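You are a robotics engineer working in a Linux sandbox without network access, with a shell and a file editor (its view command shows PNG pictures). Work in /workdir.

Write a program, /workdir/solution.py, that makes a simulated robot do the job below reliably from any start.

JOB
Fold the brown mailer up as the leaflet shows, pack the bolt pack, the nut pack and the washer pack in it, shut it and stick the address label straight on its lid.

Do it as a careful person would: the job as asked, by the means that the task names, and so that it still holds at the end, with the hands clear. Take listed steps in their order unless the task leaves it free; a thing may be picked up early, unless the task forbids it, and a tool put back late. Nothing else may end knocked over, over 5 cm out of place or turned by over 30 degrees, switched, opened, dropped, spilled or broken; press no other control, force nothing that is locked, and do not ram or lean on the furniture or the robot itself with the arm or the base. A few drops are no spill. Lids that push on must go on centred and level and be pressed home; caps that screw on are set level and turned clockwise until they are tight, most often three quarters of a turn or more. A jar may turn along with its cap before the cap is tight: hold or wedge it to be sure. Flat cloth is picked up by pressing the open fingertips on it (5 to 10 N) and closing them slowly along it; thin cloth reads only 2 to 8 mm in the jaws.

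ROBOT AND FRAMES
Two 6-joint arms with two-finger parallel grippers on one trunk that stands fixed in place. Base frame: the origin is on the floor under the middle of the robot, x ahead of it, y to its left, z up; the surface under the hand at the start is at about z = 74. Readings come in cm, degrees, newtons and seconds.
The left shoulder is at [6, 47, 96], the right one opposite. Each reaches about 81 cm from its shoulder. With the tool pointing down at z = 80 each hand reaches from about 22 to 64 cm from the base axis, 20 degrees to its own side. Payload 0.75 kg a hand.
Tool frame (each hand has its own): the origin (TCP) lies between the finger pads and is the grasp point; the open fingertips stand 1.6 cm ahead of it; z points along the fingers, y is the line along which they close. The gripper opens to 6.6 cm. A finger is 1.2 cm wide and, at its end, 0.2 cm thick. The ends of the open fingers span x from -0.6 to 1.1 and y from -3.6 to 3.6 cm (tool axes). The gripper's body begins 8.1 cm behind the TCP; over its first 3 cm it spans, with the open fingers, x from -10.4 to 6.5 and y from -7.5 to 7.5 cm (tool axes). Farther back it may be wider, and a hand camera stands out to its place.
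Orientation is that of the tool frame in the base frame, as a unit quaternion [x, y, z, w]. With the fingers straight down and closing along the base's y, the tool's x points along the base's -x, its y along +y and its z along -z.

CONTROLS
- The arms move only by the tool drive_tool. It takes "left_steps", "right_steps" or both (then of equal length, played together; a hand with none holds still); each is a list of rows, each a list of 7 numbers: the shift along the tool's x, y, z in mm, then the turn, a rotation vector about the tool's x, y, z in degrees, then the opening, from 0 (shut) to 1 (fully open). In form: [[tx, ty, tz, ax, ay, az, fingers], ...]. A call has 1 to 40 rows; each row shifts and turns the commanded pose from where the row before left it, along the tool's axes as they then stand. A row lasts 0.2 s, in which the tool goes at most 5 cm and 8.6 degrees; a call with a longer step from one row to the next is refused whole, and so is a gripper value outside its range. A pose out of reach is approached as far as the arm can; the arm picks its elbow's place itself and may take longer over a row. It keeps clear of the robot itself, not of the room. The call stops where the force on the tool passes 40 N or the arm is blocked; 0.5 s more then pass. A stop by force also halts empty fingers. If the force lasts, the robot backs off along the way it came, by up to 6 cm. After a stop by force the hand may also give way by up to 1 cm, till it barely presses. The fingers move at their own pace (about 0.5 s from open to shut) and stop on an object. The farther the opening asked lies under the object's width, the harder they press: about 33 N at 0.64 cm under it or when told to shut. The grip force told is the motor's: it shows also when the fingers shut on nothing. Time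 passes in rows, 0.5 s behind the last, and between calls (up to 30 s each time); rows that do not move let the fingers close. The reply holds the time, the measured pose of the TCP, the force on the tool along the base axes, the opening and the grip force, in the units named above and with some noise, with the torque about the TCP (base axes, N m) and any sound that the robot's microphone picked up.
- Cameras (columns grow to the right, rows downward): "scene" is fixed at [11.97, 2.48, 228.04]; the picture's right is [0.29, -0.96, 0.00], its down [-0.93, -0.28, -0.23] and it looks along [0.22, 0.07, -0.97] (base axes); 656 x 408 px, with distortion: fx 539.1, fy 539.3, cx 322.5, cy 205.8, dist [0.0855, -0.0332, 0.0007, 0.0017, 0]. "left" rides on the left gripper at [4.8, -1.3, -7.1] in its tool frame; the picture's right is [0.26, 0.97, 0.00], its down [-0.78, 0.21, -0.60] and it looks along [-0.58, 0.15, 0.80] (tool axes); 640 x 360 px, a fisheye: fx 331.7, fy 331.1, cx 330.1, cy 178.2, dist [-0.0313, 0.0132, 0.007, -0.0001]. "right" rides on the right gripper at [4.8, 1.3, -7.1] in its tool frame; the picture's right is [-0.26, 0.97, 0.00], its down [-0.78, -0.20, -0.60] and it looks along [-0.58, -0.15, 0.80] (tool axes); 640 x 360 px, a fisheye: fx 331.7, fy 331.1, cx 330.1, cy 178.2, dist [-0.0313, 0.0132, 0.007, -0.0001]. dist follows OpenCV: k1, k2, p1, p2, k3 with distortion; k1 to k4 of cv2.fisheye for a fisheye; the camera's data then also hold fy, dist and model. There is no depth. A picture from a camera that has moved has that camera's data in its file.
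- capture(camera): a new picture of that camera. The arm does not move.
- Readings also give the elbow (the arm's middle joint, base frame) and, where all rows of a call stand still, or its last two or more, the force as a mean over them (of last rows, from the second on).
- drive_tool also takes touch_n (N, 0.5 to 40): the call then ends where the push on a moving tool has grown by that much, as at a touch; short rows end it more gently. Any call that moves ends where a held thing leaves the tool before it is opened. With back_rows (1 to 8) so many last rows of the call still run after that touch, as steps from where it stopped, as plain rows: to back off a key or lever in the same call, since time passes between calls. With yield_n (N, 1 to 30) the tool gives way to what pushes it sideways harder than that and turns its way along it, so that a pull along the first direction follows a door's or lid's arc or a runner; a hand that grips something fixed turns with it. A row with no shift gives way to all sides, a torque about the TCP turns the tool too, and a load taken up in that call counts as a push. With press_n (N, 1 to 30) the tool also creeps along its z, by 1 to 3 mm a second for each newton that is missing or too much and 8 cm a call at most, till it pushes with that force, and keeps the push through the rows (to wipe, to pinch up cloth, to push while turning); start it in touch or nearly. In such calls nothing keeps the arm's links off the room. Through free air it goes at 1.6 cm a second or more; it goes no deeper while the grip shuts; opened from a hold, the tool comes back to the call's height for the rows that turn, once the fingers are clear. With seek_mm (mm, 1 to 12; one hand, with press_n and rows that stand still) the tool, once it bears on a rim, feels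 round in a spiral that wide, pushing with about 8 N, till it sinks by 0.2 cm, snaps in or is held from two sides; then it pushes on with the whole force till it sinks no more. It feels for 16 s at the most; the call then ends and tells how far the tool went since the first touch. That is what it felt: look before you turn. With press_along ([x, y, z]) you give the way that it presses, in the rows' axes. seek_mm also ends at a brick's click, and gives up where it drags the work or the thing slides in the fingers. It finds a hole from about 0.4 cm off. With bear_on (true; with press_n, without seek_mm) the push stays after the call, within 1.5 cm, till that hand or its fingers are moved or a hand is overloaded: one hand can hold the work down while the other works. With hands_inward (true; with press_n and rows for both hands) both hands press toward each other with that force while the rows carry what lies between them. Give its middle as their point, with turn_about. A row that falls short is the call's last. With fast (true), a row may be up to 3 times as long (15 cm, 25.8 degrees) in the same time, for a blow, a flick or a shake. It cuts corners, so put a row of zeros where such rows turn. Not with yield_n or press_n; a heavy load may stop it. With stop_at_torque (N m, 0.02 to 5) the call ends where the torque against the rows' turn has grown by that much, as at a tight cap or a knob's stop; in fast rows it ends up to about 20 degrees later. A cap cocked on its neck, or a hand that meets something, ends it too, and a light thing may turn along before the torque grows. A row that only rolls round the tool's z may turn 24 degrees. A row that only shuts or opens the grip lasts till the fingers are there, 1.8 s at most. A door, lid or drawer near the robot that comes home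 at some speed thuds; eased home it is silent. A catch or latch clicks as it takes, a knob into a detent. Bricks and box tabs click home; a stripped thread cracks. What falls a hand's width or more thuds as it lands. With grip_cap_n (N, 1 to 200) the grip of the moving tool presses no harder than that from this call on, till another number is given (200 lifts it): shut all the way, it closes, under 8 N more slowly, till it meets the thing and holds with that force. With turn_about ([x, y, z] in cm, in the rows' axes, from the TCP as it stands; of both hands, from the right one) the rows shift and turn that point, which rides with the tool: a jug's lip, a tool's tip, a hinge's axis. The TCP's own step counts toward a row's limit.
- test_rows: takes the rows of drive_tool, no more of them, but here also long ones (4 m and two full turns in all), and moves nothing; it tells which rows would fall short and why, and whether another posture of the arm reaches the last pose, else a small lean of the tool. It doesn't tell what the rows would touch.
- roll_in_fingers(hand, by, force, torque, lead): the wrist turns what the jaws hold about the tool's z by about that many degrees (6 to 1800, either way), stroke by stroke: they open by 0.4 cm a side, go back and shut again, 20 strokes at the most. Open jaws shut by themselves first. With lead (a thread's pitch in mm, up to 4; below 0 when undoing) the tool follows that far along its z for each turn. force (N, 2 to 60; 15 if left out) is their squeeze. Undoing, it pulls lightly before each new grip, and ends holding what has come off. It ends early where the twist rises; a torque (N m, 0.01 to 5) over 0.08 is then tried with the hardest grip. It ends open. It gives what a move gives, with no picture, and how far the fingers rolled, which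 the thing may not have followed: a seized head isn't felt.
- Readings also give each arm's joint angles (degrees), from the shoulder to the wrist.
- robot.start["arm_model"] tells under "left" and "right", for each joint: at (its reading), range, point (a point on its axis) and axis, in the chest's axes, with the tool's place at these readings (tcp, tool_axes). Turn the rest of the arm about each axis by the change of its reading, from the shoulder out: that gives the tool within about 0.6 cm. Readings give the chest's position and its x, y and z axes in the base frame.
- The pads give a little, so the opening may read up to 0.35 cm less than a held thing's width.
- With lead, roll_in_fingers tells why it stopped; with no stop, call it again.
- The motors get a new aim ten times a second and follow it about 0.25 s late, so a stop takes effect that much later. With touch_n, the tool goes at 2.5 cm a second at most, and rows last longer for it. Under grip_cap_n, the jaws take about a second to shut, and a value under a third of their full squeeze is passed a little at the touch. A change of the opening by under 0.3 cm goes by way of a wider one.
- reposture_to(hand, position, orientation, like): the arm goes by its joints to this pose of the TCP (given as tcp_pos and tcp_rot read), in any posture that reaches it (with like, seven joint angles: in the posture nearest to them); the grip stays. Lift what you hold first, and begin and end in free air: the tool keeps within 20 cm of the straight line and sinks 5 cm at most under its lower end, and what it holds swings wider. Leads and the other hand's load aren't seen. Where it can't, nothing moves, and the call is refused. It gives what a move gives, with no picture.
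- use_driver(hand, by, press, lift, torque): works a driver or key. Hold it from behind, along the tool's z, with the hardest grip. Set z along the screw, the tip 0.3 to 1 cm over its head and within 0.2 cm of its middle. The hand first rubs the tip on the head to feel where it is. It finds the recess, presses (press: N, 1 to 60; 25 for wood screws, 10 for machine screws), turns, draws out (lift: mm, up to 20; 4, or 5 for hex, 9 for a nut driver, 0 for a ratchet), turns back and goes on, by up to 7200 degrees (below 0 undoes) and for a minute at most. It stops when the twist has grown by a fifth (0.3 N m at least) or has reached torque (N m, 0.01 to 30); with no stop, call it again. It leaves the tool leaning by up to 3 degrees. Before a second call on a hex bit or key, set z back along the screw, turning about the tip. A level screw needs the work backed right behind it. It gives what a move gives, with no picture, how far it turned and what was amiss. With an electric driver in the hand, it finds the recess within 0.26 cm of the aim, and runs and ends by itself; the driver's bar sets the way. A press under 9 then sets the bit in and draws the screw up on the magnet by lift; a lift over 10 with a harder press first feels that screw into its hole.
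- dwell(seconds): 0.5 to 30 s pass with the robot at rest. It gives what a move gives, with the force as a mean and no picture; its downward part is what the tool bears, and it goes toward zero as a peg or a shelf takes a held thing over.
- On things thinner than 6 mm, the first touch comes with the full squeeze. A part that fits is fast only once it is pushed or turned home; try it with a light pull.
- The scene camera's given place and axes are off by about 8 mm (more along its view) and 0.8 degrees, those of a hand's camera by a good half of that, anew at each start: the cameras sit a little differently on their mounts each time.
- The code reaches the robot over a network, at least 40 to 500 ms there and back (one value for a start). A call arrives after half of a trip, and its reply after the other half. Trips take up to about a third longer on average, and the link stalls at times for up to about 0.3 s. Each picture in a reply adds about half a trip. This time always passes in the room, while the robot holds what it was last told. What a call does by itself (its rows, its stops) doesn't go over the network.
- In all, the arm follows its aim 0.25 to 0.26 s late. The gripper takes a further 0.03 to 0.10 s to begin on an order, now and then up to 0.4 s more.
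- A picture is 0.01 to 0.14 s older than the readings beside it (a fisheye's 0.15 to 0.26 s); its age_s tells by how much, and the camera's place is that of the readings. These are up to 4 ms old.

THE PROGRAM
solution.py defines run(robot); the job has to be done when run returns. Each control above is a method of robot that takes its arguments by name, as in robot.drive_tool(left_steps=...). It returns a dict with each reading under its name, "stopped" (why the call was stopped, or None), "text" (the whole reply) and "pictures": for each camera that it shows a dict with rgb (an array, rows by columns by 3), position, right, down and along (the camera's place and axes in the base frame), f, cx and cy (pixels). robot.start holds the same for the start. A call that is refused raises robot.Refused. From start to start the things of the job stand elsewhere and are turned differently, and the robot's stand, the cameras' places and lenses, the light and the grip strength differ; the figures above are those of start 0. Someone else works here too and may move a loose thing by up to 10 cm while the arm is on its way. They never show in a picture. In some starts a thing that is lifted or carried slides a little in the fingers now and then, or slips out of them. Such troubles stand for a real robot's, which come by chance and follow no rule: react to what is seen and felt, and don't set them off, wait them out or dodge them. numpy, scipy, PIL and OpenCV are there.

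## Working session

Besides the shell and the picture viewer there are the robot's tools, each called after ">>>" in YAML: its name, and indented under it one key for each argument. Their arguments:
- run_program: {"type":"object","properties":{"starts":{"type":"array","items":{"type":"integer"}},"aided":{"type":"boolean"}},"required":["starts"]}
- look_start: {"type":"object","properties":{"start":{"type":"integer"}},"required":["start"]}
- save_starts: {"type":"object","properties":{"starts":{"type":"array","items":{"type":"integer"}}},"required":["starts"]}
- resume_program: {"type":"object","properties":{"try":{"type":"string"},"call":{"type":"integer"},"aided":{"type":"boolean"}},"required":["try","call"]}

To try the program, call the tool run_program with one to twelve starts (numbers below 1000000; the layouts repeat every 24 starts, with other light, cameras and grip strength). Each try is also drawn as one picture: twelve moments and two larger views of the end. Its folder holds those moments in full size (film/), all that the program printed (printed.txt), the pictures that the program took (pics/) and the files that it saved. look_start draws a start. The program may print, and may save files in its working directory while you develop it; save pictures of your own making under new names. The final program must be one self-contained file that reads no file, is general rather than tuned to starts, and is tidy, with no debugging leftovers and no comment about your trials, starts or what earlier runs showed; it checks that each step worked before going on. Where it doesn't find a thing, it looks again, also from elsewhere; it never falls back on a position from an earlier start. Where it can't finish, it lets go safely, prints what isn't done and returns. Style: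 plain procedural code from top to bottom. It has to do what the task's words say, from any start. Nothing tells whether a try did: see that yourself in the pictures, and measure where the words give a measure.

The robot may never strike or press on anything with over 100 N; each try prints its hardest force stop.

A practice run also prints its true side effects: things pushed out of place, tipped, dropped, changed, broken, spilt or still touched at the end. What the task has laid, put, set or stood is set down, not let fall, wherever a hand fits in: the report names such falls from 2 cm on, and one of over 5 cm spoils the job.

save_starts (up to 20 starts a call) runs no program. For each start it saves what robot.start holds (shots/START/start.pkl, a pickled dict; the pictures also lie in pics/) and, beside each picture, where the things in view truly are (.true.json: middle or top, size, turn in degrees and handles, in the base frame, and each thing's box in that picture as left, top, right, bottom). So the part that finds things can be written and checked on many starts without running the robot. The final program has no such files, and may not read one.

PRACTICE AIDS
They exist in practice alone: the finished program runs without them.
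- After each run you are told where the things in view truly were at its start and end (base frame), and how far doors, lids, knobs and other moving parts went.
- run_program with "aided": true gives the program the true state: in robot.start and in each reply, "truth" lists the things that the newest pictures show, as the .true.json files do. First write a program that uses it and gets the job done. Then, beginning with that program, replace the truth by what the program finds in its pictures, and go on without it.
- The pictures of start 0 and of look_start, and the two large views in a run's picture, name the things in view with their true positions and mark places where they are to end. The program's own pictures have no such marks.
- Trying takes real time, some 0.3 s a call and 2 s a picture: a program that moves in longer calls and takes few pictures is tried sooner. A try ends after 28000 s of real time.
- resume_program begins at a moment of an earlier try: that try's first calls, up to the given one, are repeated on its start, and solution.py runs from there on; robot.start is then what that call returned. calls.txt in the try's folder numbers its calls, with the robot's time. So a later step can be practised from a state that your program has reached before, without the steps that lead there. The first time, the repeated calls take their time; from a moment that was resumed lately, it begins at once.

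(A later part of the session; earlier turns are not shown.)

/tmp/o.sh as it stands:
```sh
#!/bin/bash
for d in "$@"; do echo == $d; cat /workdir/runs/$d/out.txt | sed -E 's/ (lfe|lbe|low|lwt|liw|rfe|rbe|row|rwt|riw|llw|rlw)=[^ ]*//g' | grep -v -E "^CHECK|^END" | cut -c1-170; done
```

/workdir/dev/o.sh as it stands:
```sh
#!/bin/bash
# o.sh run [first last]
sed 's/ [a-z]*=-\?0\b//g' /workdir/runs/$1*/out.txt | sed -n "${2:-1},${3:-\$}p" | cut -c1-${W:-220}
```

```bash
cd /workdir; /tmp/o.sh $(ls runs | tail -1)
```

```text
== 073_start107
[ 42.94   1.65 -88.54] [ 42.81   1.46 -90.21] [-0.44 -0.2   0.1 ] [ 43.53   1.91 -87.91]
472 t888 lid r lag[0.4 0.  0.6] F[2 1 6] g3.22 l lag[ 0.2 -0.2  0. ] F[-2  0 18] g0.26 | ([43.5, 1.9, 74.1], -88.0, 0) fw=90 l=26 tf=110
before [ 43.41   1.81 -88.88] L [-3.32 -5.34  3.49] R [ 0.51  0.06 12.12] 0.22 2.92 {'front': 85.7, 'lid': 26.8, 'flap': 118.9, 'left wing': 95.8}
unloaded [ 43.37   1.81 -88.95] L [-3.33 -5.42  3.47] R [ 0.49  0.01 12.02] 0.22 2.85 {'front': 85.3, 'lid': 27.4, 'flap': 121.5, 'left wing': 95.8}
1.2 [ 43.02   1.81 -89.96] L [-3.39 -5.52  3.45] R [ 0.54 -0.11 11.79] 1.22 2.81 {'front': 85.3, 'lid': 26.5, 'flap': 128.0, 'left wing': 95.8}
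2.5 [ 42.94   1.84 -92.2 ] L [-3.35 -5.63  3.44] R [ 0.54 -0.12 11.76] 2.52 2.92 {'front': 85.3, 'lid': 25.3, 'flap': 127.9, 'left wing': 95.9}
back [ 42.36   1.87 -94.96] L [-4.55 -5.64  4.1 ] R [ 0.61 -0.21 11.67] 2.52 2.96 {'front': 85.3, 'lid': 21.6, 'flap': 133.1, 'left wing': 95.9}
back [ 41.99   1.93 -95.13] L [-5.63 -5.72  5.11] R [ 0.5  -0.23 11.68] 2.52 3.0 {'front': 85.3, 'lid': 18.8, 'flap': 135.5, 'left wing': 95.9}
back [ 41.67   1.91 -96.12] L [-6.71 -5.78  6.16] R [ 0.49 -0.26 11.64] 2.52 3.0 {'front': 85.3, 'lid': 16.4, 'flap': 137.5, 'left wing': 95.9}
back [ 41.67   1.91 -96.12] L [-7.88 -5.72  7.14] R [ 0.5  -0.27 11.63] 2.52 3.0 {'front': 85.3, 'lid': 16.4, 'flap': 137.4, 'left wing': 95.9}
back [ 41.69   1.9  -95.98] L [-8.99 -5.77  8.21] R [ 0.49 -0.28 11.63] 2.52 3.0 {'lid': 16.5, 'flap': 137.4, 'left wing': 95.9}
```

```bash
cd /workdir; ls; wc -l src/*.py; cat mk.sh; cat src/70_lid.py
```

```text
data
dev
mk.sh
pics
runs
shots
solution.py
src
src_064
src_070
start0
v
    96 src/00_head.py
   240 src/10_arm.py
    82 src/20_cam.py
   203 src/30_blank.py
   120 src/40_model.py
   198 src/45_track.py
    62 src/47_sheets.py
   184 src/50_travel.py
    91 src/52_inspect.py
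   160 src/55_blank.py
   313 src/60_fold.py
   198 src/65_packs.py
   153 src/70_lid.py
   166 src/75_label.py
   268 src/90_job.py
  2534 total
#!/bin/bash
# mk.sh experiment.py [try/checkpoint]
cd /workdir; cat src/[0-9]*.py dev/devlib.py dev/common.py dev/$1 > solution.py
[ -n "$2" ] && echo "RESUME='$2'" >> solution.py
python3 -c "import ast;ast.parse(open('solution.py').read())"; date


# ---------------------------------------------------------------- shutting the lid

TUCK = 112                      # the flap's angle while it enters the tray


def lid_point(X, forward, up):
    """A point given from the lid's crease: toward the inside and along the lid."""
    return on_panel('lid', (X, 10.15 + up, CARD / 2 + forward))


def lid_axes(angle):
    return spin((angle + world['angles']['lid'] + world['angles']['back'] - 90) * EX)


def roll_flap(hand):
    """Take the flap from the side and turn it about its crease."""
    def pose(angle, gap=0.0, force=0.0):
        where = lid_point(4.8 * SIGN[hand], 3.05 * sind(angle), 10 + 3.05 * cosd(angle))
        return at(lid_axes(angle) @ pointing(hand, 0, 0, 0), fingertip(), where, gap, force * unit((lid_point(0, 0, 0) - where) * [0, 1, 1]))

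    first = world['angles']['flap']
    arc = [pose(angle, force=np.interp(angle, [0, 20], [0, 4])) for angle in np.r_[first:112:15, 112]]
    approach(hand, [backed(pose(first, 5.0), 7), pose(first, 5.0)] + arc)
    move(hand, [pose(first, 5.0)], 8)
    settle(hand, 0.2)
    move(hand, [pose(first)] * 4 + arc, 5)
    note('flap', hand, OTHER[hand])
    wait(SET_TIME)
    move(hand, [pose(angle) for angle in np.r_[112:60:-13, 60]] + [pose(60, 1.5)] * 3 + [backed(pose(60, 1.5), 6)], 9)
    expect(flap=63, back=86)


def turn_wing(hand):
    """Take a wing from the side and turn it past square."""
    name = hand + ' wing'

    def pose(angle, gap=0.0):
        where = lid_point(SIGN[hand] * (7.47 + 2.3 * cosd(angle)), 2.3 * sind(angle), 5.4)
        return at(lid_axes(0) @ pointing(hand, angle, 20, 180), fingertip(), where, gap)

    first = world['angles'][name]
    arc = [pose(angle) for angle in np.r_[first:110:12, 110]]
    approach(hand, [raised(backed(pose(first, 4.5), 1), 7), pose(first, 4.5)] + arc)
    move(hand, [pose(first, 4.5)], 8)
    settle(hand, 0.2)
    move(hand, arc[:1] * 4 + arc, 5, 25)
    note('turned', hand, OTHER[hand])
    wait(SET_TIME)
    move(hand, [pose(angle) for angle in np.arange(110, 60, -12)] + [pose(62, 1.6)] * 3 + [backed(pose(62, 1.6), 6)], 8)
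    expect(**{name: 62}, back=86)


def pinch_wing(hand):
    """The front finger pushes the wing on round; the rear one backs the lid."""
    R = lid_axes(0) @ pointing(hand, 0, 26, 180)

    def pose(angle, clear=0.0):
        X = 7.47 + 2.9 * cosd(angle) + (0.4 + clear) * sind(angle)
        forward = 2.9 * sind(angle) - (0.3 + clear) * cosd(angle)
        gap = forward + np.interp(angle, [118, 135], [1.5, 0.2])
        return at(R, fingertip(-gap / 2 * np.sign(R[1, 1])), lid_point(X * SIGN[hand], forward, 5.2), gap, (-SIGN[hand] * 1.5 * (angle > 80), 0, 0))

    start = shifted(pose(70), 2.5 * SIGN[hand] * EX)
    arc = [pose(angle) for angle in (70, 85, 100, 115, 128, 140, 152, 163, 172)]
    approach(hand, [raised(backed(start, 3), 2), start] + arc)
    move(hand, [start], 8)
    settle(hand, 0.2)
    move(hand, arc, 4)
    wait(SET_TIME)
    note('wing', hand)
    clear = shifted((*arc[-3][:2], FULL_GAP, NO_PUSH), -1.3 * EY)
    move(hand, [clear, clear, backed(clear, 9)], 8)
    expect(**{hand + ' wing': 96}, back=86)


def on_lid(hand, lid, lean, gap, force=0.0):
    """The pose in which the rear fingertip lies on the lid when that is at this angle."""
    R = spin(lean * EX) @ pointing(hand, 0, 45, 180)
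    where = on_panel('lid', (0.5 * SIGN[hand], 17.85, -0.15), lid=lid, back=92)
    return at(R, fingertip(gap / 2 * np.sign(R[1, 1])), where, gap, -force * EZ)


def press_home(hand, poses):
    move(hand, poses, 3)
    note('home', hand)
    wait(SET_TIME)
    let_go(hand)
    expect(lid=92, flap=88, back=90, front=86)


def lower_lid(hand, goal):
    """Lead the lid in the fingers on down to this angle, by what the other hand's camera shows.

    A flap that is squeezed in too little misses the tray; one that is squeezed in too much no longer holds the lid shut."""
    state, quality = track([look(OTHER[hand])], ['lid', 'flap'], search=False)
    tag('lid', {'lid': 0, 'flap': 0})
    compare('lid', state, quality, ['flap'])
    if quality > 0.6:
        note_state(state)
    angles = world['angles']
    deeper = np.clip(0.04 * (TUCK - angles['flap']), -0.8, 0.8)
    start = shifted(here(hand, None, -2 * EZ), -deeper * lid_axes(0)[:, 2])
    move(hand, [shifted(start, NO_PUSH, turn * EX, lid_point(0, 0, 0)) for turn in np.linspace(0, goal - angles['lid'], 4)], 4)
    note('lowered', hand)
    expect(lid=goal, flap=TUCK)


def lead_lid_down(hand):
    """With one fingertip on the flap and the other behind the lid, squeeze the flap in and lead the lid down; then press it home."""
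    holder, lid = OTHER[hand], world['angles']['lid']

    def pose(lid, flap, gap=3.0, force=0.0):
        """The front fingertip is on the flap."""
        R = spin(max(-3, lid - 32) * EX) @ pointing(hand, 0, 45, 180)
        where = on_panel('flap', (0.5 * SIGN[hand], 22.6, -0.05), lid=lid, flap=flap, back=np.interp(lid, [0, 15], [86, 92]))
        return at(R, fingertip(-gap / 2 * np.sign(R[1, 1])), where, gap, -force * EZ)

    def home():
        return [on_lid(hand, *step) for step in ((74, 14, 3.8, 3), (77, 8, 5.8, 4), (84, 7, 5.8, 6), (90, 7, 5.8, 9), (91, 7, 5.8, 11))]

    first = raised(pose(lid, world['angles']['flap'], 3.8), 1.0)
    held = [pose(max(angle, lid + 2), flap, gap, 1) for angle, flap, gap in ((12, 72, 3.8), (21, 86, 3.8), (25, 100, 3.4), (29, TUCK, 3.0))]
    later = [pose(angle, TUCK) for angle in (50, 70)]
    line_up(hand, [backed(first, 6), first] + held + later + home())
    move(hand, [first], 8)
    settle(hand, 0.2)
    move(hand, held, 4)
    note('lid', hand, holder)
    if holds(holder):
        turn_wall(holder, 85, 3)
        let_wall_go(holder)
    expect(lid=max(29, lid + 2), flap=TUCK, back=91)
    look_from(holder, in_base((21 * SIGN[holder], -12, 14)), mailer_points(['flap']), [q for step in later for q in postures(hand, *step[:2])])
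    for goal in (46, 56, 73):
        lower_lid(hand, max(goal, world['angles']['lid']))
    note('entered', hand)
    press_home(hand, home())


def shut_lid(hand):
    """Shut the lid; if its flap is in the tray already, it only needs pressing."""
    lid = world['angles']['lid']
    if lid < 20:
        hold(OTHER[hand], 'high')
    if lid < 58:
        return lead_lid_down(hand)
    poses = [on_lid(hand, angle, 7, 5.8, np.interp(angle, [70, 91], [2, 12])) for angle in np.linspace(min(lid, 88), 91, 5)]
    line_up(hand, [raised(poses[0], 5)] + poses)
    move(hand, [raised(poses[0], 1.2)], 6)
    settle(hand, 0.2)
    press_home(hand, poses)
```

```bash
cd /workdir; cat src/60_fold.py; cat src/90_job.py
```

```text
# ---------------------------------------------------------------- folding the tray

SET_TIME = 4.0                  # a crease must be held this long to take its set


def here(hand, gap=None, push=NO_PUSH):
    return *chain(hand, arms[hand]['aim'])[2:], gap, push


def let_go(hand, by=8.0):
    """Take the load off the fingertips and draw them back."""
    move(hand, [raised(here(hand), 0.5), backed(raised(here(hand), 0.5), by)], 10)


def across_wall(hand, plane, slope):
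    """Tool axes for jaws astride a plane through the X axis, `plane` degrees up from the front. Within that plane
    the fingers rise by `slope` toward the hand's own side."""
    return spin((90 - plane) * EX) @ pointing(hand, 0, slope, 180)


def shifted(pose, by, turn=NO_PUSH, about=NO_PUSH):
    """The pose turned about a point and shifted, all in the mailer's frame."""
    axes, origin = mailer_pose()
    turn, about = spin(axes @ turn), origin + axes @ about
    return about + turn @ (pose[0] - about) + axes @ by, turn @ pose[1], *pose[2:]


def pinch_front_up(hand, lean):
    """With one fingertip on the floor and the other on the front wall's edge, lever the wall off the table."""
    s = SIGN[hand]
    reach = 0.65 + 5 * cosd(world['angles']['front']) + 0.15 * sind(world['angles']['front'])

    def pose(lean, z, gap, span, force=0.0):
        return at(across_wall(hand, 90 + lean, slope), np.array([0.72, -s * span / 2, TIP]), (4.5 * s, -4.5, z), gap, -force * EZ)

    wide = reach + 0.55
    for slope in (72, 68, 64, 60, 56):
        if fit_postures(hand, [pose(lean + 3, CARD, wide, FULL_GAP)]):
            break
    line_up(hand, [pose(-3, 6, wide, wide), pose(-3, CARD, wide, wide), pose(lean, CARD, wide, wide)])
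    move(hand, [pose(-3, 1.1, wide, wide)], 6)
    settle(hand)
    move(hand, [pose(-3, 0.25, wide, wide, 15)], 2)
    move(hand, [pose(-3, 0.25, reach - 0.9, reach - 0.2, 15)], 2.5, grip_cap_n=11)
    span = finger_gap(hand)
    note('closed', hand)
    move(hand, [pose(angle, 0.25, span - 1.0, span, 14) for angle in np.linspace(-3, lean, 4)[1:]] + [pose(lean, 0.25, span - 1.0, span, 13)] * 15, 12, 41)
    note('pinched', hand)
    opening = [pose(lean, 0.3, gap, gap + 0.2, 3) for gap in np.linspace(finger_gap(hand), 6.2, 4)]
    move(hand, [pose(lean, 0.3, span - 1.0, finger_gap(hand), 5)] * 2 + opening + [pose(lean, 1.2, 6.4, 6.4), pose(lean, 7, 6.4, 6.4)], 8, 15,
         grip_cap_n=200)
    expect(front=min(world['angles']['front'] + 14, 30))


GRIPS = {'front': ('front', 42, 2.5, 2.6), 'high': ('front', 42, 3.6, 3.3), 'back': ('back', 35, 6.5, 2.6)}


def choose_grip(hand, grip):
    """Note which wall the hand is to hold, the fingers' slope, their X and their distance from the crease."""
    wall, slope, X, up = GRIPS[grip]
    arms[hand].update(grip=grip, wall=wall, slope=slope, X=X * SIGN[hand], up=up, held=None)


def wall_grip(hand, angle, gap=0.0, force=0.0, place=None):
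    """The pose in which a hand holds its wall at this angle."""
    arm = arms[hand]
    front = arm['wall'] == 'front'
    where = on_panel(arm['wall'], (arm['X'], (5.15 + arm['up']) * (-1 if front else 1), CARD / 2), **{arm['wall']: angle})
    R = across_wall(hand, angle if front else 180 - angle, arm['slope'])
    return at(R, fingertip(), where, gap, -force * EZ, arm['held'] if place is None else place)


def holds(hand):
    return arms[hand]['held'] is not None and 0.08 < finger_gap(hand) < 0.7


def check_hold(hand):
    if not holds(hand):
        raise Setback('the %s hand has no hold on the %s wall' % (hand, arms[hand]['wall']))


def turn_wall(hand, angle, force=6.0):
    """Turn the gripped wall about its crease."""
    first = world['angles'][arms[hand]['wall']]
    move(hand, [wall_grip(hand, a, force=force) for a in np.linspace(first, angle, 2 + int(abs(angle - first) / 10))], 8)
    check_hold(hand)
    world['angles'][arms[hand]['wall']] = angle


def seat_wall(hand):
    """Stand the gripped wall up and press its crease on the table, which tells how far from it the fingers truly are."""
    turn_wall(hand, 85)
    note('seat', hand)
    arms[hand]['up'] += np.clip(lag(hand)[2], -0.5, 2.0)


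def overfold(hand):
    """Turn the gripped wall well past upright and let the crease take its set."""
    turn_wall(hand, 132)
    wait(SET_TIME)
    note('set', hand)
    turn_wall(hand, 82)


def grip_low_front(hand):
    """Get the jaws astride the front wall, which has hardly left the table, and shut them."""
    choose_grip(hand, 'front')
    arm, first = arms[hand], world['angles']['front']
    plane = max(52, first)
    depth = min(5 - arm['up'], (5 * sind(first) - 0.65) / sind(plane))
    arm['up'] = 5 - depth

    def astride(angle, gap, clear):
        R, edge = across_wall(hand, plane, arm['slope']), on_panel('front', (arm['X'], -10.15, 0), front=angle)
        return at(R, fingertip(SIGN[hand] * gap / 2), edge + depth * np.array([0, cosd(plane), -sind(plane)]) - clear * EY, gap)

    touching = 0.3 + depth * np.tan(np.radians(plane - first))
    before = astride(first, touching + 2.6, 1.3)
    closing = [astride(first, touching + 2.6 * k, 0.2 + 1.1 * k) for k in np.linspace(1, 0, 7)]
    closing += [astride(first + k * (plane - first), (1 - k) * touching, 0.0) for k in np.linspace(0, 1, 6)[1:]]
    line_up(hand, [raised(backed(before, 4), 4), before] + [wall_grip(hand, angle) for angle in np.linspace(plane, 132, 8)])
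    move(hand, [backed(before, 2)], 8)
    settle(hand)
    move(hand, closing + closing[-1:] * 3, 4)
    note('gripped', hand)
    arm['held'] = world['place']
    check_hold(hand)
    expect(front=plane)


def hold(hand, grip):
    """Have this hand, and not the other, hold a standing wall upright."""
    if not (holds(hand) and arms[hand]['grip'] == grip):
        let_wall_go(hand)
        choose_grip(hand, grip)
        if holds(OTHER[hand]) and arms[OTHER[hand]]['wall'] == arms[hand]['wall']:
            let_wall_go(OTHER[hand])
        astride = wall_grip(hand, world['angles'][arms[hand]['wall']], 3.5)
        line_up(hand, [raised(backed(astride, 5), 3), astride])
        move(hand, [raised(backed(astride, 2.5), 1.5), astride], 7)
        settle(hand, 0.2)
        move(hand, [here(hand, 0.0)] * 3)
        arms[hand]['held'] = world['place']
        turn_wall(hand, 89, 12)
        note('holding', hand)
    let_wall_go(OTHER[hand])


def let_wall_go(hand, by=9.0):
    if arms[hand]['held'] is not None:
        arms[hand]['held'] = None
        clear = backed(here(hand, 2.5), by)
        move(hand, [here(hand, 2.5)] * 3 + [clear, raised(clear, 2)], 9)


def level_mailer(hand):
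    """Slacken the grip for a moment, so that the mailer lies flat on the table again."""
    move(hand, [wall_grip(hand, 90, 1.2)] * 5 + [wall_grip(hand, 90)] * 4 + [wall_grip(hand, 90, force=10)])
    check_hold(hand)


def carry(hand, place):
    """Slide the mailer by the gripped wall to this place."""
    places = arms[hand]['held'] + np.outer(np.linspace(0, 1, 6), wrap(place - world['place']))
    move(hand, [wall_grip(hand, world['angles'][arms[hand]['wall']], place=stop) for stop in places], 6, 20)
    world['place'], arms[hand]['held'] = place, places[-1]
    check_hold(hand)


def grip_back_wall(hand):
    """The other hand tips the blank up by its front wall, so that this one can get astride the back wall."""
    holder, lift = OTHER[hand], 4.0 * EZ + 0.2 * EY + 2.0 * SIGN[hand] * EX
    carry(holder, first_place())
    choose_grip(hand, 'back')
    middle = on_panel('back', (0, 5.15 + arms[hand]['up'], CARD / 2), back=0)
    grip = shifted(wall_grip(hand, 0, FULL_GAP), NO_PUSH, 28 * EX, middle)
    grip = shifted(grip, lift, 12 * EX, -5.15 * EY)
    later = [wall_grip(hand, 60), wall_grip(hand, 85)] + [wall_grip(hand, angle, place=tray_place('right')) for angle in (85, 110, 132)]
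    approach(hand, [shifted(grip, 9 * SIGN[hand] * EX), grip] + later)
    move(holder, [shifted(wall_grip(holder, 35), lift)], 6)
    note('tipped', holder)
    check_hold(holder)
    move(hand, [grip], 7)
    move(hand, [here(hand, 0.0)] * 4)
    note('astride', hand, holder)
    arms[hand]['held'] = world['place']
    if not holds(hand):
        arms[hand]['held'] = None
        move(hand, [grip] * 3 + [shifted(grip, 9 * SIGN[hand] * EX)], 7)
        turn_wall(holder, 85)
        mark_leaflet((world['leaflet'][0] - 0.8 * EX, world['leaflet'][1]))
        raise Setback('the fingers missed the back wall')
    let_wall_go(holder, 4.5)
    move(hand, [raised(wall_grip(hand, 50), 2), wall_grip(hand, 60)], 6)
    expect(back=60, front=70)
    go_home(holder)


def flatten_front(hand, most=160):
    """Press the front wall nearly flat on the floor, so that it springs back no farther than upright."""
    R, first = pointing(hand, 55, 60, 180), world['angles']['front']

    def pose(angle, clear=0.0, force=0.0):
        return at(R, fingertip(), on_panel('front', (SIGN[hand] * 2.0, -9.2, -0.4 - clear), front=angle), 0.0,
                  force * np.array([0, sind(angle), cosd(angle)]))

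    start = shifted(pose(first), -2.2 * EY)
    arc = [pose(angle, force=np.interp(angle, [120, 150], [3, 12])) for angle in np.r_[first:most:15, most]]
    approach(hand, [raised(start, 5), start] + arc)
    move(hand, [start], 8)
    settle(hand, 0.2)
    move(hand, arc, 5)
    wait(SET_TIME)
    note('flat', hand, OTHER[hand])
    move(hand, [pose(angle) for angle in np.arange(most, 79, -16)] + [pose(80, 0.6), raised(pose(80, 1.0), 5)], 7)
    expect(front=88)


def fold_ear(hand, wall, most):
    """Push one ear round, past square, with the shut fingers."""
    name, s, toward = '%s %s ear' % (hand, wall), SIGN[hand], -1 if wall == 'front' else 1

    def pose(angle, clear=0.0, force=0.0):
        share = np.clip(angle / 145, 0, 1)
        R = pointing(hand, 5 - 12 * share, 56, -60) if wall == 'front' else pointing(hand, 10, 47, roll)
        where = on_panel(name, (s * 12.0, toward * 6.5, -0.35 - clear), **{name: angle})
        normal = folded({**world['angles'], name: angle})[name][0][:, 2]
        return at(R, fingertip(), where, 0.0, force * normal)

    first = world['angles'][name] - 6
    for roll in (-100, -112, -124, -136):
        poses = [raised(shifted(pose(first, 1.2), (s * EX + toward * EY) * 2), 4), pose(first, 1.2)]
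        poses += [pose(angle, force=2) for angle in np.r_[first:most:15, most]]
        if fit_postures(hand, poses):
            break
    say('roll', roll)
    approach(hand, poses)
    move(hand, poses[1:2], 8)
    settle(hand, 0.2)
    move(hand, poses[2:], 5)
    wait(SET_TIME)
    note(name, hand)
    move(hand, [pose(angle) for angle in np.arange(most, 69, -15)] + [pose(70, 0.5), backed(pose(70, 0.5), 4), raised(backed(pose(70, 0.5), 7), 3)], 9)
    expect(**{name: 88})


def raise_side(hand):
    """The other hand tilts the mailer by the wall that it holds; this one reaches under a side and pushes it upright."""
    holder, s, name = OTHER[hand], SIGN[hand], hand + ' outer'
    R = pointing(hand, 45, 34, 180)

    def pose(angle, clear=0.0, force=0.0):
        return at(R, fingertip(), on_panel(name, (s * 13.0, -2.8, -0.4 - clear), **{name: angle}), 0.0,
                  force * np.array([-s * sind(angle), 0, cosd(angle)]))

    under = at(R, fingertip(), (s * 14.0, -3.6, 1.2), 0.0)
    outside = shifted(under, -3.9 * EY)
    arc = [pose(angle, force=2) for angle in (35, 50, 65, 80, 94)]
    approach(hand, [raised(outside, 5), outside, under] + arc)
    move(hand, [outside], 8)
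    move(holder, [shifted(wall_grip(holder, 90), NO_PUSH, -9 * s * EY, -8.58 * s * EX)], 6, 10)
    note('lifted', holder)
    move(hand, [under], 6)
    play({hand: plan(hand, arc[:1], 3), holder: plan(holder, [wall_grip(holder, 90, force=12)], 5, 10)})
    note('lowered', holder, hand)
    move(hand, arc[1:], 5)
    wait(SET_TIME)
    note('raised', hand)
    move(hand, [pose(70), pose(50), pose(45, 0.5), backed(pose(45, 0.5), 8)], 8)
    level_mailer(holder)
    expect(**{name: 48})


def roll_side(hand):
    """Roll a side's inner half over the ears, pinch the two halves together and press the tab into its slot."""
    s, holder = SIGN[hand], OTHER[hand]

    def pose(X, z, elevation, gap, force=0.0):
        """The outer fingertip is at X and z, or as far out from there as the wall's top keeps a finger that leans in."""
        R = spin(np.interp(elevation, [30, 80], [0, 33]) * EX) @ pointing(hand, 0, elevation, -90)
        return at(R, fingertip(-s * gap / 2), (s * (X + (5.2 - z) * max(0.0, -cosd(elevation))), -0.5, z), gap, -force * EZ)

    def rolled(top, inner, force):
        spot = on_panel(hand + ' inner', (s * 16.9, 0, 0), **{hand + ' outer': 90, hand + ' top': top, hand + ' inner': inner})
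        across, up = 8.73 - s * spot[0], spot[2] - 2.8
        return pose(8.73, 2.8, np.degrees(np.arctan2(across, up * 1.1)), np.hypot(across, up), force)

    for steeper in (0, 2, 4, 6):
        first = pose(14.4, 2.6, 29 + steeper, 0.0)
        over = [pose(X, z, elevation + steeper, gap) for X, z, elevation, gap in
                ((13.0, 3.6, 31, 0.0), (11.8, 4.4, 32, 1.5), (12.3, 3.5, 31, 6.0), (10.6, 3.1, 31, 6.0), (9.2, 2.9, 33, 5.5))]
        if fit_postures(hand, [first] + over):
            break
    say('steeper', steeper)
    over += [rolled(60, 10, 2), rolled(88, 10, 3), rolled(97, 25, 3), rolled(97, 42, 2)]
    low = [pose(8.85, 2.3, 92, 3.1), pose(8.85, 1.3, 90, 3.3)]
    closing = [pose(8.73, 1.3, 90 - 2 * (2.8 - gap), gap) for gap in np.arange(2.8, 0.5, -0.3)]
    beside = shifted(first, -8.5 * EY + 0.5 * EZ)
    approach(hand, [raised(beside, 4), beside, first] + over + low)
    move(hand, [beside, first], 7)
    move(hand, over, 4, 20)
    note('rolled', hand)
    world['clicked'] = False
    move(hand, low, 3, 20)
    note('low', hand)
    move(hand, closing + [(*closing[-1][:2], 0.0, NO_PUSH)] * 2, 3)
    note('pinched', hand, holder)
    move(hand, [(*pose(8.73, 1.0, 90, 1.0)[:2], 0.0, -10 * EZ)] * 3, 3, grip_cap_n=6)
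    note('pressed', hand, holder)
    if world['clicked']:
        world['locked'].add(hand)
    move(hand, [pose(9.2, 1.5, 90, 2.2)] * 2 + [pose(9.3, 9, 90, 2.2)], 6, grip_cap_n=200)
    expect(**{hand + part: 90 for part in (' outer', ' top', ' inner', ' front ear', ' back ear')}, front=90)


# ---------------------------------------------------------------- the job, step by step

def draw_back(hand, gap):
    """Take the fingers away from what they are near, by whichever way works."""
    if room(hand, joints(hand), gap)[0] < 3:
        for away in (raised(backed(here(hand, gap), 4), 3), raised(here(hand, gap), 5), backed(here(hand, gap), 4)):
            with suppress(Setback):
                return move(hand, [here(hand, gap), here(hand, gap), away], 6, grip_cap_n=200)


def put_back(hand):
    """Lay what the hand carries down where it was taken."""
    above, down = arms[hand]['way_back']
    approach(hand, [above, down])
    arms[hand]['way_back'] = None
    move(hand, [down], 4)
    free = raised(down, 0, min(FULL_GAP, finger_gap(hand) + 1.5))
    move(hand, [free] * 4 + [backed(free, 3), raised(backed(free, 3), 4)], 7)


def withdraw():
    """After a setback: a hand keeps a wall or the label and puts a pack back; otherwise it opens a little and draws back."""
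    if finger_gap('left') < 1.2:
        arms['left']['way_back'] = None
    for hand in HANDS:
        if not holds(hand):
            arms[hand]['held'] = None
            draw_back(hand, 0.0 if arms[hand]['way_back'] else min(FULL_GAP, finger_gap(hand) + 1.2))
    if arms['left']['way_back']:
        with suppress(Setback):
            put_back('left')


def retire(hand):
    """Take an arm out of the way."""
    for _ in range(3):
        try:
            return go_home(hand)
        except Setback:
            withdraw()


def succeeded(what, check):
    """What the check finds; if it cannot tell, it is made again with the empty hands out of the way."""
    for _ in range(2):
        try:
            return check()
        except Setback as setback:
            print('check after "%s": %s' % (what, setback))
            say('SETBACK in check', what, setback)
            withdraw()
            for hand in HANDS:
                if not holds(hand) and not arms[hand]['way_back']:
                    retire(hand)
    return False


def repeat(what, step, check, tries=3):
    """Do a step until the check, which looks at the outcome, finds it done."""
    spare = 4
    while tries:
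        try:
            step()
        except Moved:
            if spare:
                spare -= 1
                continue
        except Setback as setback:
            print('%s: %s' % (what, setback))
            say('SETBACK', what, setback)
            withdraw()
        tries -= 1
        if succeeded(what, check):
            note('DONE ' + what)
            mark(what)
            return
        say('NOT DONE', what)
    raise GiveUp('could not ' + what)


def slide_mailer(hand):
    """Slide the mailer to its work place by the standing wall that this hand holds."""
    turn_wall(hand, 89)
    carry(hand, world['bench'])
    turn_wall(hand, 89, 10)


def fold(what, hand, grip, steps, goals, tries=3):
    """Have the other hand hold the mailer by this grip, if one is named, and do the steps till the creases are within their goals."""
    def step():
        if grip:
            hold(OTHER[hand], grip)
            if strayed(world['place'], world['bench']) > 2.5:
                slide_mailer(OTHER[hand])
                inspect(hand)
        for action, *details in steps:
            action(hand, *details)

    def check():
        inspect(OTHER[hand] if holds(hand) else hand, goals)
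        return within(goals, world['angles'])

    repeat(what, step, check, tries)


def survey():
    """Find the blank, calibrate the arms and their cameras on it, and find the other things."""
    for hand in HANDS:
        go_home(hand)
    scene = look('scene')
    foot, label = leaflet_foot([scene]), spot_label(scene)
    if foot:
        mark_leaflet(foot)
    if label is not None:
        mark_label(label)
    world['place'] = find_blank(scene)
    pictures = []
    for hand in HANDS:
        views = [look(hand) for q in calibration_views(hand, in_base((0, 4, 0))) if swing_to(hand, q, FULL_GAP)]
        pictures += views or [look(hand)]
        go_home(hand)
    world['place'], shares = calibrate(pictures, world['place'])
    say('shares', shares, [picture['camera'][0] for picture in pictures], [arms[hand]['offsets'] for hand in HANDS])
    world['calibrated'] = all(sum(share > 0.75 for share, picture in zip(shares, pictures) if picture['camera'] == hand) >= 3 for hand in HANDS)
    world['table edge'] = min(29.0, outline_at(world['place'])[:, 0].min())
    calibrated()
    foot = leaflet_foot(pictures, foot) or foot
    say('leaflet', foot)
    if foot is None:
        raise Setback('the leaflet was not found')
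    mark_leaflet(foot)
    find_label()
    go_home('right')
    find_packs(PACKS)


def clear_table():
    """Lay the packs aside and slide the blank to its place."""
    def parked(name):
        find_packs([name])
        return world['packs'][name][1] > 34

    for name in sorted(PACKS, key=lambda name: -world['packs'][name][1]):
        if world['packs'][name][1] < 39:
            repeat('lay the %s aside' % name, lambda: park_pack(name), lambda: parked(name), 4)

    def in_place():
        try:
            inspect('left')
        except Setback:
            for hand in HANDS:
                retire(hand)
            world['place'] = find_blank(look('scene'))
            inspect('left')
        miss = world['place'] - first_place()
        return np.hypot(*miss[:2]) < 1.0 and abs(wrap(miss[2])) < 3.5

    say('first place', first_place())
    repeat('slide the blank to its place', lambda: slide_blank(first_place()), in_place, 10)
    retire('left')


def raise_front(hand):
    if world['angles']['front'] < 55:
        grip_low_front(hand)
    else:
        hold(hand, 'front')
    seat_wall(hand)
    overfold(hand)


def raise_back(hand):
    if world['angles']['back'] < 35:
        if not holds(OTHER[hand]):
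            hold(OTHER[hand], 'front')
        grip_back_wall(hand)
    else:
        hold(hand, 'back')
    seat_wall(hand)
    world['bench'] = tray_place('right')
    carry(hand, world['bench'])
    overfold(hand)
    turn_wall(hand, 89, 10)


def bring(hand, grip, place):
    """Make this the mailer's work place and take it there."""
    def step():
        hold(hand, grip)
        slide_mailer(hand)

    def check():
        inspect(OTHER[hand])
        return strayed(world['place'], place) < 2.5

    world['bench'] = place
    repeat('move the mailer', step, check)


def fold_tray():
    fold('lift the front wall', 'right', None, [(pinch_front_up, 42)], {'front': (22, 180)}, 4)
    fold('raise the front wall', 'right', None, [(raise_front,)], {'front': (62, 110)})
    fold('raise the back wall', 'left', None, [(raise_back,)], {'back': (62, 110)})
    fold('square the front wall', 'right', 'back', [(flatten_front,)], {'front': (80, 105)})
    for hand, grip in (('right', 'back'), ('left', 'front')):
        if hand == 'left':
            bring('right', grip, tray_place(hand))
        for wall in ('back', 'front'):
            ear = '%s %s ear' % (hand, wall)
            fold('turn the %s in' % ear, hand, grip, [(fold_ear, wall, 145 if wall == 'back' else 142)], {ear: (72, 115)})
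        square = [(flatten_front, 93)] if grip == 'back' else []
        fold('raise the %s wall' % hand, hand, grip, square + [(raise_side,)], {hand + ' outer': (38, 95)})
        fold('roll the %s wall in' % hand, hand, grip, [(roll_side,)], {hand + ' outer': (70, 105), hand + ' top': (70, 120), hand + ' inner': (70, 120)})
        world['locked'].add(hand)


def pack_mailer():
    def step(name):
        post_watcher('right', (27, -6, 27))
        if strayed(world['place'], lid_place()) > 3.0:
            bring('right', 'high', lid_place())
            post_watcher('right', (27, -6, 27))
        put_in_mailer(name)

    bring('right', 'front', lid_place())
    for name in PACKS:
        repeat('pack the ' + name, lambda: step(name), lambda: is_packed(name), 5)
    retire('left')


def shut_mailer():
    fold('bend the flap', 'left', 'high', [(roll_flap,)], {'flap': (50, 100)})
    for hand in HANDS:
        fold('bend the %s wing' % hand, hand, 'high', [(turn_wing,)], {hand + ' wing': (48, 120)})
        fold('turn the %s wing in' % hand, hand, 'high', [(pinch_wing,)], {hand + ' wing': (88, 120)})
    fold('shut the lid', 'right', None, [(shut_lid,)], {'lid': (86, 110)}, 4)


def label_mailer():
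    repeat('take the label', fetch_label, label_is_held)
    repeat('stick the label straight on the lid', stick_label, label_is_on, 2)


def find_things():
    world.update(angles=dict.fromkeys(CREASES, 0.0), seen=dict.fromkeys(CREASES, 0.0), calibrated=False)
    repeat('find the things', survey, lambda: world['calibrated'], 4)


def job(robot):
    stages = [('find the things', find_things), ('clear the table', clear_table), ('fold the tray', fold_tray), ('pack the packs', pack_mailer),
              ('shut the mailer', shut_mailer), ('stick the label on', label_mailer)]
    set_up_arms(robot)
    try:
        while stages:
            stages[0][1]()
            stages.pop(0)
        print('The mailer is folded, packed, shut and labelled.')
    except Exception as trouble:
        print('Stopped (%s). Not done: %s.' % (trouble, ', '.join(what for what, _ in stages)))
        say('FAILED', repr(trouble), '' if isinstance(trouble, GiveUp) else traceback.format_exc())
    for hand in HANDS:
        with suppress(Setback, robot.Refused):
            if arms[hand]['way_back']:
                put_back(hand)
        with suppress(Setback, robot.Refused):
            retire(hand)
```

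```bash
cd /workdir; diff src_070/70_lid.py src/70_lid.py; cat dev/lid.py; echo ------; cat dev/lid2.py; echo -----; cat dev/common.py; echo ----; cat dev/devlib.py; echo ----; cat dev/vis.py; cat /tmp/o.sh
```

```text
4a5,7
> TUCK = 112                      # the flap's angle while it enters the tray
> 
> 
89a93,109
> def lower_lid(hand, goal):
>     """Lead the lid in the fingers on down to this angle, by what the other hand's camera shows.
> 
>     A flap that is squeezed in too little misses the tray; one that is squeezed in too much no longer holds the lid shut."""
>     state, quality = track([look(OTHER[hand])], ['lid', 'flap'], search=False)
>     tag('lid', {'lid': 0, 'flap': 0})
>     compare('lid', state, quality, ['flap'])
>     if quality > 0.6:
>         note_state(state)
>     angles = world['angles']
>     deeper = np.clip(0.04 * (TUCK - angles['flap']), -0.8, 0.8)
>     start = shifted(here(hand, None, -2 * EZ), -deeper * lid_axes(0)[:, 2])
>     move(hand, [shifted(start, NO_PUSH, turn * EX, lid_point(0, 0, 0)) for turn in np.linspace(0, goal - angles['lid'], 4)], 4)
>     note('lowered', hand)
>     expect(lid=goal, flap=TUCK)
> 
> 
94c114
<     def pose(lid, flap, gap=2.4, force=0.0):
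---
>     def pose(lid, flap, gap=3.0, force=0.0):
97c117
<         where = on_panel('flap', (0.5 * SIGN[hand], 22.45, -0.05), lid=lid, flap=flap, back=np.interp(lid, [0, 15], [86, 92]))
---
>         where = on_panel('flap', (0.5 * SIGN[hand], 22.6, -0.05), lid=lid, flap=flap, back=np.interp(lid, [0, 15], [86, 92]))
99a120,122
>     def home():
>         return [on_lid(hand, *step) for step in ((74, 14, 3.8, 3), (77, 8, 5.8, 4), (84, 7, 5.8, 6), (90, 7, 5.8, 9), (91, 7, 5.8, 11))]
> 
101,104c124,126
<     held = [pose(max(angle, lid + 2), flap, gap, 1) for angle, flap, gap in ((12, 72, 3.8), (21, 86, 3.8), (25, 100, 3.3), (27, 111, 2.85), (29, 120, 2.4))]
<     free = [pose(angle, 120, force=2) for angle in (42, 52, 59, 64, 69) if angle > lid + 4]
<     home = [on_lid(hand, *step) for step in ((72, 14, 3.8, 3), (76, 8, 5.8, 4), (84, 7, 5.8, 6), (90, 7, 5.8, 9), (91, 7, 5.8, 11))]
<     line_up(hand, [backed(first, 6), first] + held + free + home)
---
>     held = [pose(max(angle, lid + 2), flap, gap, 1) for angle, flap, gap in ((12, 72, 3.8), (21, 86, 3.8), (25, 100, 3.4), (29, TUCK, 3.0))]
>     later = [pose(angle, TUCK) for angle in (50, 70)]
>     line_up(hand, [backed(first, 6), first] + held + later + home())
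112c134,137
<     move(hand, free, 4)
---
>     expect(lid=max(29, lid + 2), flap=TUCK, back=91)
>     look_from(holder, in_base((21 * SIGN[holder], -12, 14)), mailer_points(['flap']), [q for step in later for q in postures(hand, *step[:2])])
>     for goal in (46, 56, 73):
>         lower_lid(hand, max(goal, world['angles']['lid']))
114c139
<     press_home(hand, home)
---
>     press_home(hand, home())
exec(open('/workdir/dev/vis.py').read().replace('def main','def main0'))
def main(robot):
    world['clicked']=False; world['locked']=set(world['locked'])
    anchor(HANDS)
    fold('shut the lid', 'right', None, [(shut_lid,)], {'lid': (86, 110)}, 1)
RESUME='071_start%s/turn_the_right_wing_in'%re.search(r'start(\d+)',os.getcwd())[1]
------
exec(open('/workdir/dev/vis.py').read().replace('def main','def main0'))
class Done(Exception): pass
def let_wall_go(hand,by=9):
    if arms[hand]['held'] is None: return
    arms[hand]['held']=None
    def n(t):
        T=true_place(); say(t,T.round(2),'L',where_is('left',fingertip()).round(2),'R',where_is('right',fingertip()).round(2),finger_gap('left'),finger_gap('right'),{k:v for k,v in true_angles().items() if k in('lid','flap','front','left wing')})
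    n('before')
    move(hand,[here(hand)]*2); n('unloaded')
    move(hand,[here(hand,1.2)]*3); n('1.2')
    move(hand,[here(hand,2.5)]*3); n('2.5')
    for k in range(5): move(hand,[backed(here(hand),1.5)],9); n('back')
    look('left');look('right')
    raise Done
def main(robot):
    world['clicked']=False; world['locked']=set(world['locked'])
    anchor(HANDS); say(world['place'],arms['left']['held'],world['frame'],true_place())
    try: shut_lid('right')
    except Done: pass
RESUME='071_start%s/turn_the_right_wing_in'%re.search(r'start(\d+)',os.getcwd())[1]
-----
DOWN = frame(-EZ, EY)
def mp(x, y, z):
    R, p = mailer_pose(); return R @ np.array([x, y, z], float) + p
def camto(h, eye, target, up):
    s = 1 if h == 'right' else -1
    Rc = Rotation.from_matrix(np.column_stack([[-.26*s,.97,0],[-.78,-.2*s,-.6],[-.58,-.15*s,.8]])).as_matrix()
    R = frame(np.array(target, float) - eye, np.array(up, float)) @ Rc.T
    return (np.array(eye) - R @ [4.8, 1.3 * s, -7.1], R, None, np.zeros(3))
def sync():
    if not thing('brown mailer'): return
    """shift the calibrated place by how far the truth moved; take the true angles"""
    t = true_place()
    world['place'] = t + world['frame']
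    world['angles'].update(true_angles())
def report(h, poses, tag='', angles=None):
    """least room of the body along the poses"""
    qs = fit_postures(h, poses)
    if not qs: say(tag, h, 'UNREACHABLE'); return
    route = plan(h, poses[1:], start=(qs[0], poses[0][2] / FULL_GAP, NO_PUSH))
    r = min((*room(h, q, o * FULL_GAP, False, angles), k) for k, (q, o, _) in enumerate(route))
    Q = np.array([q for q, _, _ in route])
    say(tag, h, 'room %.1f %s at %d/%d' % (*r, len(route)), Q.min(0).round(), Q.max(0).round())
DRY = False
_approach = approach
def approach(hand, poses):
    try: _approach(hand, poses)
    except Setback:
        for k, p in enumerate(poses):
            say('  pose', k, [(q.round().astype(int), room(hand, q, p[2] or 0)) for q in postures(hand, *p[:2])])
            if k > 3: break
        say('  fit', fit_postures(hand, poses)); raise
def watch(hand, eye, tgt):
    for up in ((0, 0, -1), (1, 0, 0), (-1, 0, 0), (0, 1, 0), (0, -1, 0)):
        try:
            _approach(hand, [camto(hand, mp(*eye), mp(*tgt), mailer_pose()[0] @ np.array(up, float))[:2] + (FULL_GAP, NO_PUSH)]); return look(hand)
        except Setback: pass
    say('no view')
def seen_place(t):
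    """a true place in the calibrated frame"""
    c = t.get('centre'); return np.array([c[0], c[1], t['yaw']]) + world['frame']
def true_packs():
    world.setdefault('packs', {}).update({n: seen_place(thing(n)) for n in PACKS if thing(n)})
def packs_in_box():
    if not thing('brown mailer'): return
    t = true_place()
    say('   packs', [(n[0], (spin(-t[2] * EZ) @ (np.array(thing(n)['centre']) - [t[0], t[1], 74])).round(1), wrap(thing(n)['yaw'] - t[2] - 90, 180), thing(n)['tilt']) for n in PACKS if thing(n)])
def watch_base(hand, eye, tgt):
    for up in ((0, 0, -1), (1, 0, 0), (-1, 0, 0), (0, 1, 0), (0, -1, 0), (0, 0, 1)):
        try:
            _approach(hand, [camto(hand, np.array(eye, float), np.array(tgt, float), np.array(up, float))[:2] + (FULL_GAP, NO_PUSH)]); return look(hand)
        except (GiveUp, FloatingPointError): pass
    say('no view')
def label_on_lid():
    if not thing('brown mailer'): return
    t, l = true_place(), thing('address label')
    if l: say('   label', (spin(-t[2] * EZ) @ (np.array(l['centre']) - [t[0], t[1], 74])).round(1), {k: v for k, v in l.items() if k not in ('name', 'centre', 'box')})
----
# ================================================================ development only
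import pickle, sys, time, os, traceback
np.set_printoptions(precision=2, suppress=True, linewidth=200)
OUT = open('out.txt', 'w', buffering=1) if 'runs' in os.getcwd() else sys.stdout
def say(*a): print(*a, file=OUT)
class Proxy:
    def __init__(s, robot, n=0):
        s.robot = robot; s.start = robot.start; s.Refused = robot.Refused; s.n = n
        s.log = [dict(name='start', k={}, r=robot.start, n=n)]; s.truth = robot.start.get('truth')
    def __getattr__(s, name):
        def f(**k):
            r = getattr(s.robot, name)(**k); s.n += 1
            s.log.append(dict(name=name, k=k, r=r, n=s.n, aim={h: arms[h].get('aim') for h in arms}, cal={h: (arms[h]['offsets'], arms[h]['mount']) for h in arms},
                              held={h: (arms[h]['held'], arms[h].get('wall')) for h in arms},
                              world={a: (dict(b) if isinstance(b, dict) else b) for a, b in world.items() if a not in ('robot', 'reply')}))
            if r.get('truth'): s.truth = r['truth']
            extra = [l for l in r['text'].split('\n') if 'out of reach' in l or not l.startswith(('clock', 'left', 'right', 'chest', 'taken', 'stops so far'))]
            if extra: say('   >>', s.n, extra)
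            if r.get('stopped') and 'left the tool' not in r['text'] and not world.get('tolerate'): world['reply'] = r; note('STOP', *HANDS)
            return r
        return f
def check(name):
    pickle.dump((world['robot'].n, arms, {k: v for k, v in world.items() if k != 'robot'}), open(name + '.ck', 'wb'))
    say('CHECK', name, 'call', world['robot'].n, 't', world['reply']['clock'])
def thing(n):
    for t in world['robot'].truth or []:
        if t['name'] == n: return t
LONG = {'front': 'front wall', 'back': 'back wall', 'lid': 'lid', 'flap': 'tuck flap'}
for _s in HANDS: LONG.update({_s + ' ' + a: _s + ' ' + b for a, b in (('front ear', 'front ear'), ('back ear', 'back ear'), ('wing', 'lid wing'), ('outer', 'outer wall'), ('top', 'wall top'), ('inner', 'inner wall'))})
def true_angles(truth=None):
    T = {t['name']: t for t in truth or world['robot'].truth or []}
    return {k: T['brown mailer ' + v]['now'] for k, v in LONG.items() if 'now' in T.get('brown mailer ' + v, {})}
def angles():
    A = true_angles()
    return ' '.join(''.join(w[0] for w in LONG[k].split()) + '=%.0f' % A[k] for k in LONG if k in A)
def true_place(truth=None):
    T = {t['name']: t for t in truth or world['robot'].truth or []}
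    t = T['brown mailer']; x = np.array([t['centre'][0], t['centre'][1], t['yaw']], float)
    if t['tilt'] > 1: return x
    rows = [(np.array(T[n]['pivot'][:2]), np.array(v)) for n, v in (('brown mailer front wall', (0, -5.15)), ('brown mailer back wall', (0, 5.15)),
            ('brown mailer left outer wall', (-8.58, 0)), ('brown mailer right outer wall', (8.58, 0))) if n in T and 'pivot' in T[n]]
    return robust_fit(lambda y: np.concatenate([spin(y[2] * EZ)[:2, :2] @ v + y[:2] - p for p, v in rows] + [(y - x) * [1, 1, .1]]), x, [1, 1, 1], [.2, .2])
def near(h):
    if world.get('place') is None: return ''
    c, r = arm_balls(h, joints(h), finger_gap(h)); n = 2 * len(FINGER_BALLS)
    d = min((float((v - r)[n:].min()), k) for k, v in panel_distances(c, {**world['angles'], **true_angles()}).items())
    return ' BODY %s %.1f' % d[::-1] if d[0] < 0.6 else ''
def note(tag, *hands):
    t = thing('brown mailer')
    s = ' '.join('%s lag%s F%s g%.2f%s' % (h[0], lag(h).round(1), np.round(world['reply'][h + '_ft_force']).astype(int), finger_gap(h), near(h)) for h in hands)
    say(world['robot'].n, 't%.0f' % world['reply']['clock'], tag, s, '|', (t['centre'], t['yaw'], t['tilt']) if t else '', angles())
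def run(robot):
    if RESUME:
        n, a, w = pickle.load(open('/workdir/runs/' + RESUME + '.ck', 'rb'))
        px = Proxy(robot, n); arms.update(a); world.update(w); world['robot'] = px
    else:
        px = Proxy(robot)
    try: main(px)
    except Exception as e: say('FAILED', repr(e), traceback.format_exc() if not isinstance(e, GiveUp) else '')
    finally: pickle.dump(px.log, open('log.pkl', 'wb')); say('END cpu %.0f' % time.process_time())
RESUME = None
----

# ---- vision runs; the truth, where there is one, is only logged
def mark(what): check(what.replace(' ', '_'))
def truth_place():
    return true_place() + world['frame'] if thing('brown mailer') and 'frame' in world else None
def calibrated():
    if thing('brown mailer'): world['frame'] = world['place'] - true_place(); world['frame'][2] = wrap(world['frame'][2]); say('frame', world['frame'])
def tag(t, goals=()): world['robot'].log[-1].update(tag=t, goals=dict(goals))
def compare(what, state, quality, goals=()):
    t, A, E = truth_place(), true_angles(), dict(zip(CREASES, state[6:]))
    say('  ', what, world['robot'].n, state[:3].round(1), 'q%.2f' % quality, '' if t is None else 'err%s' % wrap(state[:3] - t).round(1), {k: (round(E[k]), round(A[k]) if k in A else '?') for k in [*goals, *(['back', 'lid'] if E['flap'] > 30 else [])]})
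def compare_packs(found):
    say('   packs', world['robot'].n, [(n[0], None if p is None else p.round(1).tolist(), '' if p is None or not thing(n) or 'frame' not in world else wrap(p - seen_place(thing(n)), 180).round(1).tolist()) for n, p in found.items()])
def compare_label(l): say('   label', l)
def main(robot): job(robot)
#!/bin/bash
for d in "$@"; do echo == $d; cat /workdir/runs/$d/out.txt | sed -E 's/ (lfe|lbe|low|lwt|liw|rfe|rbe|row|rwt|riw|llw|rlw)=[^ ]*//g' | grep -v -E "^CHECK|^END" | cut -c1-170; done
```

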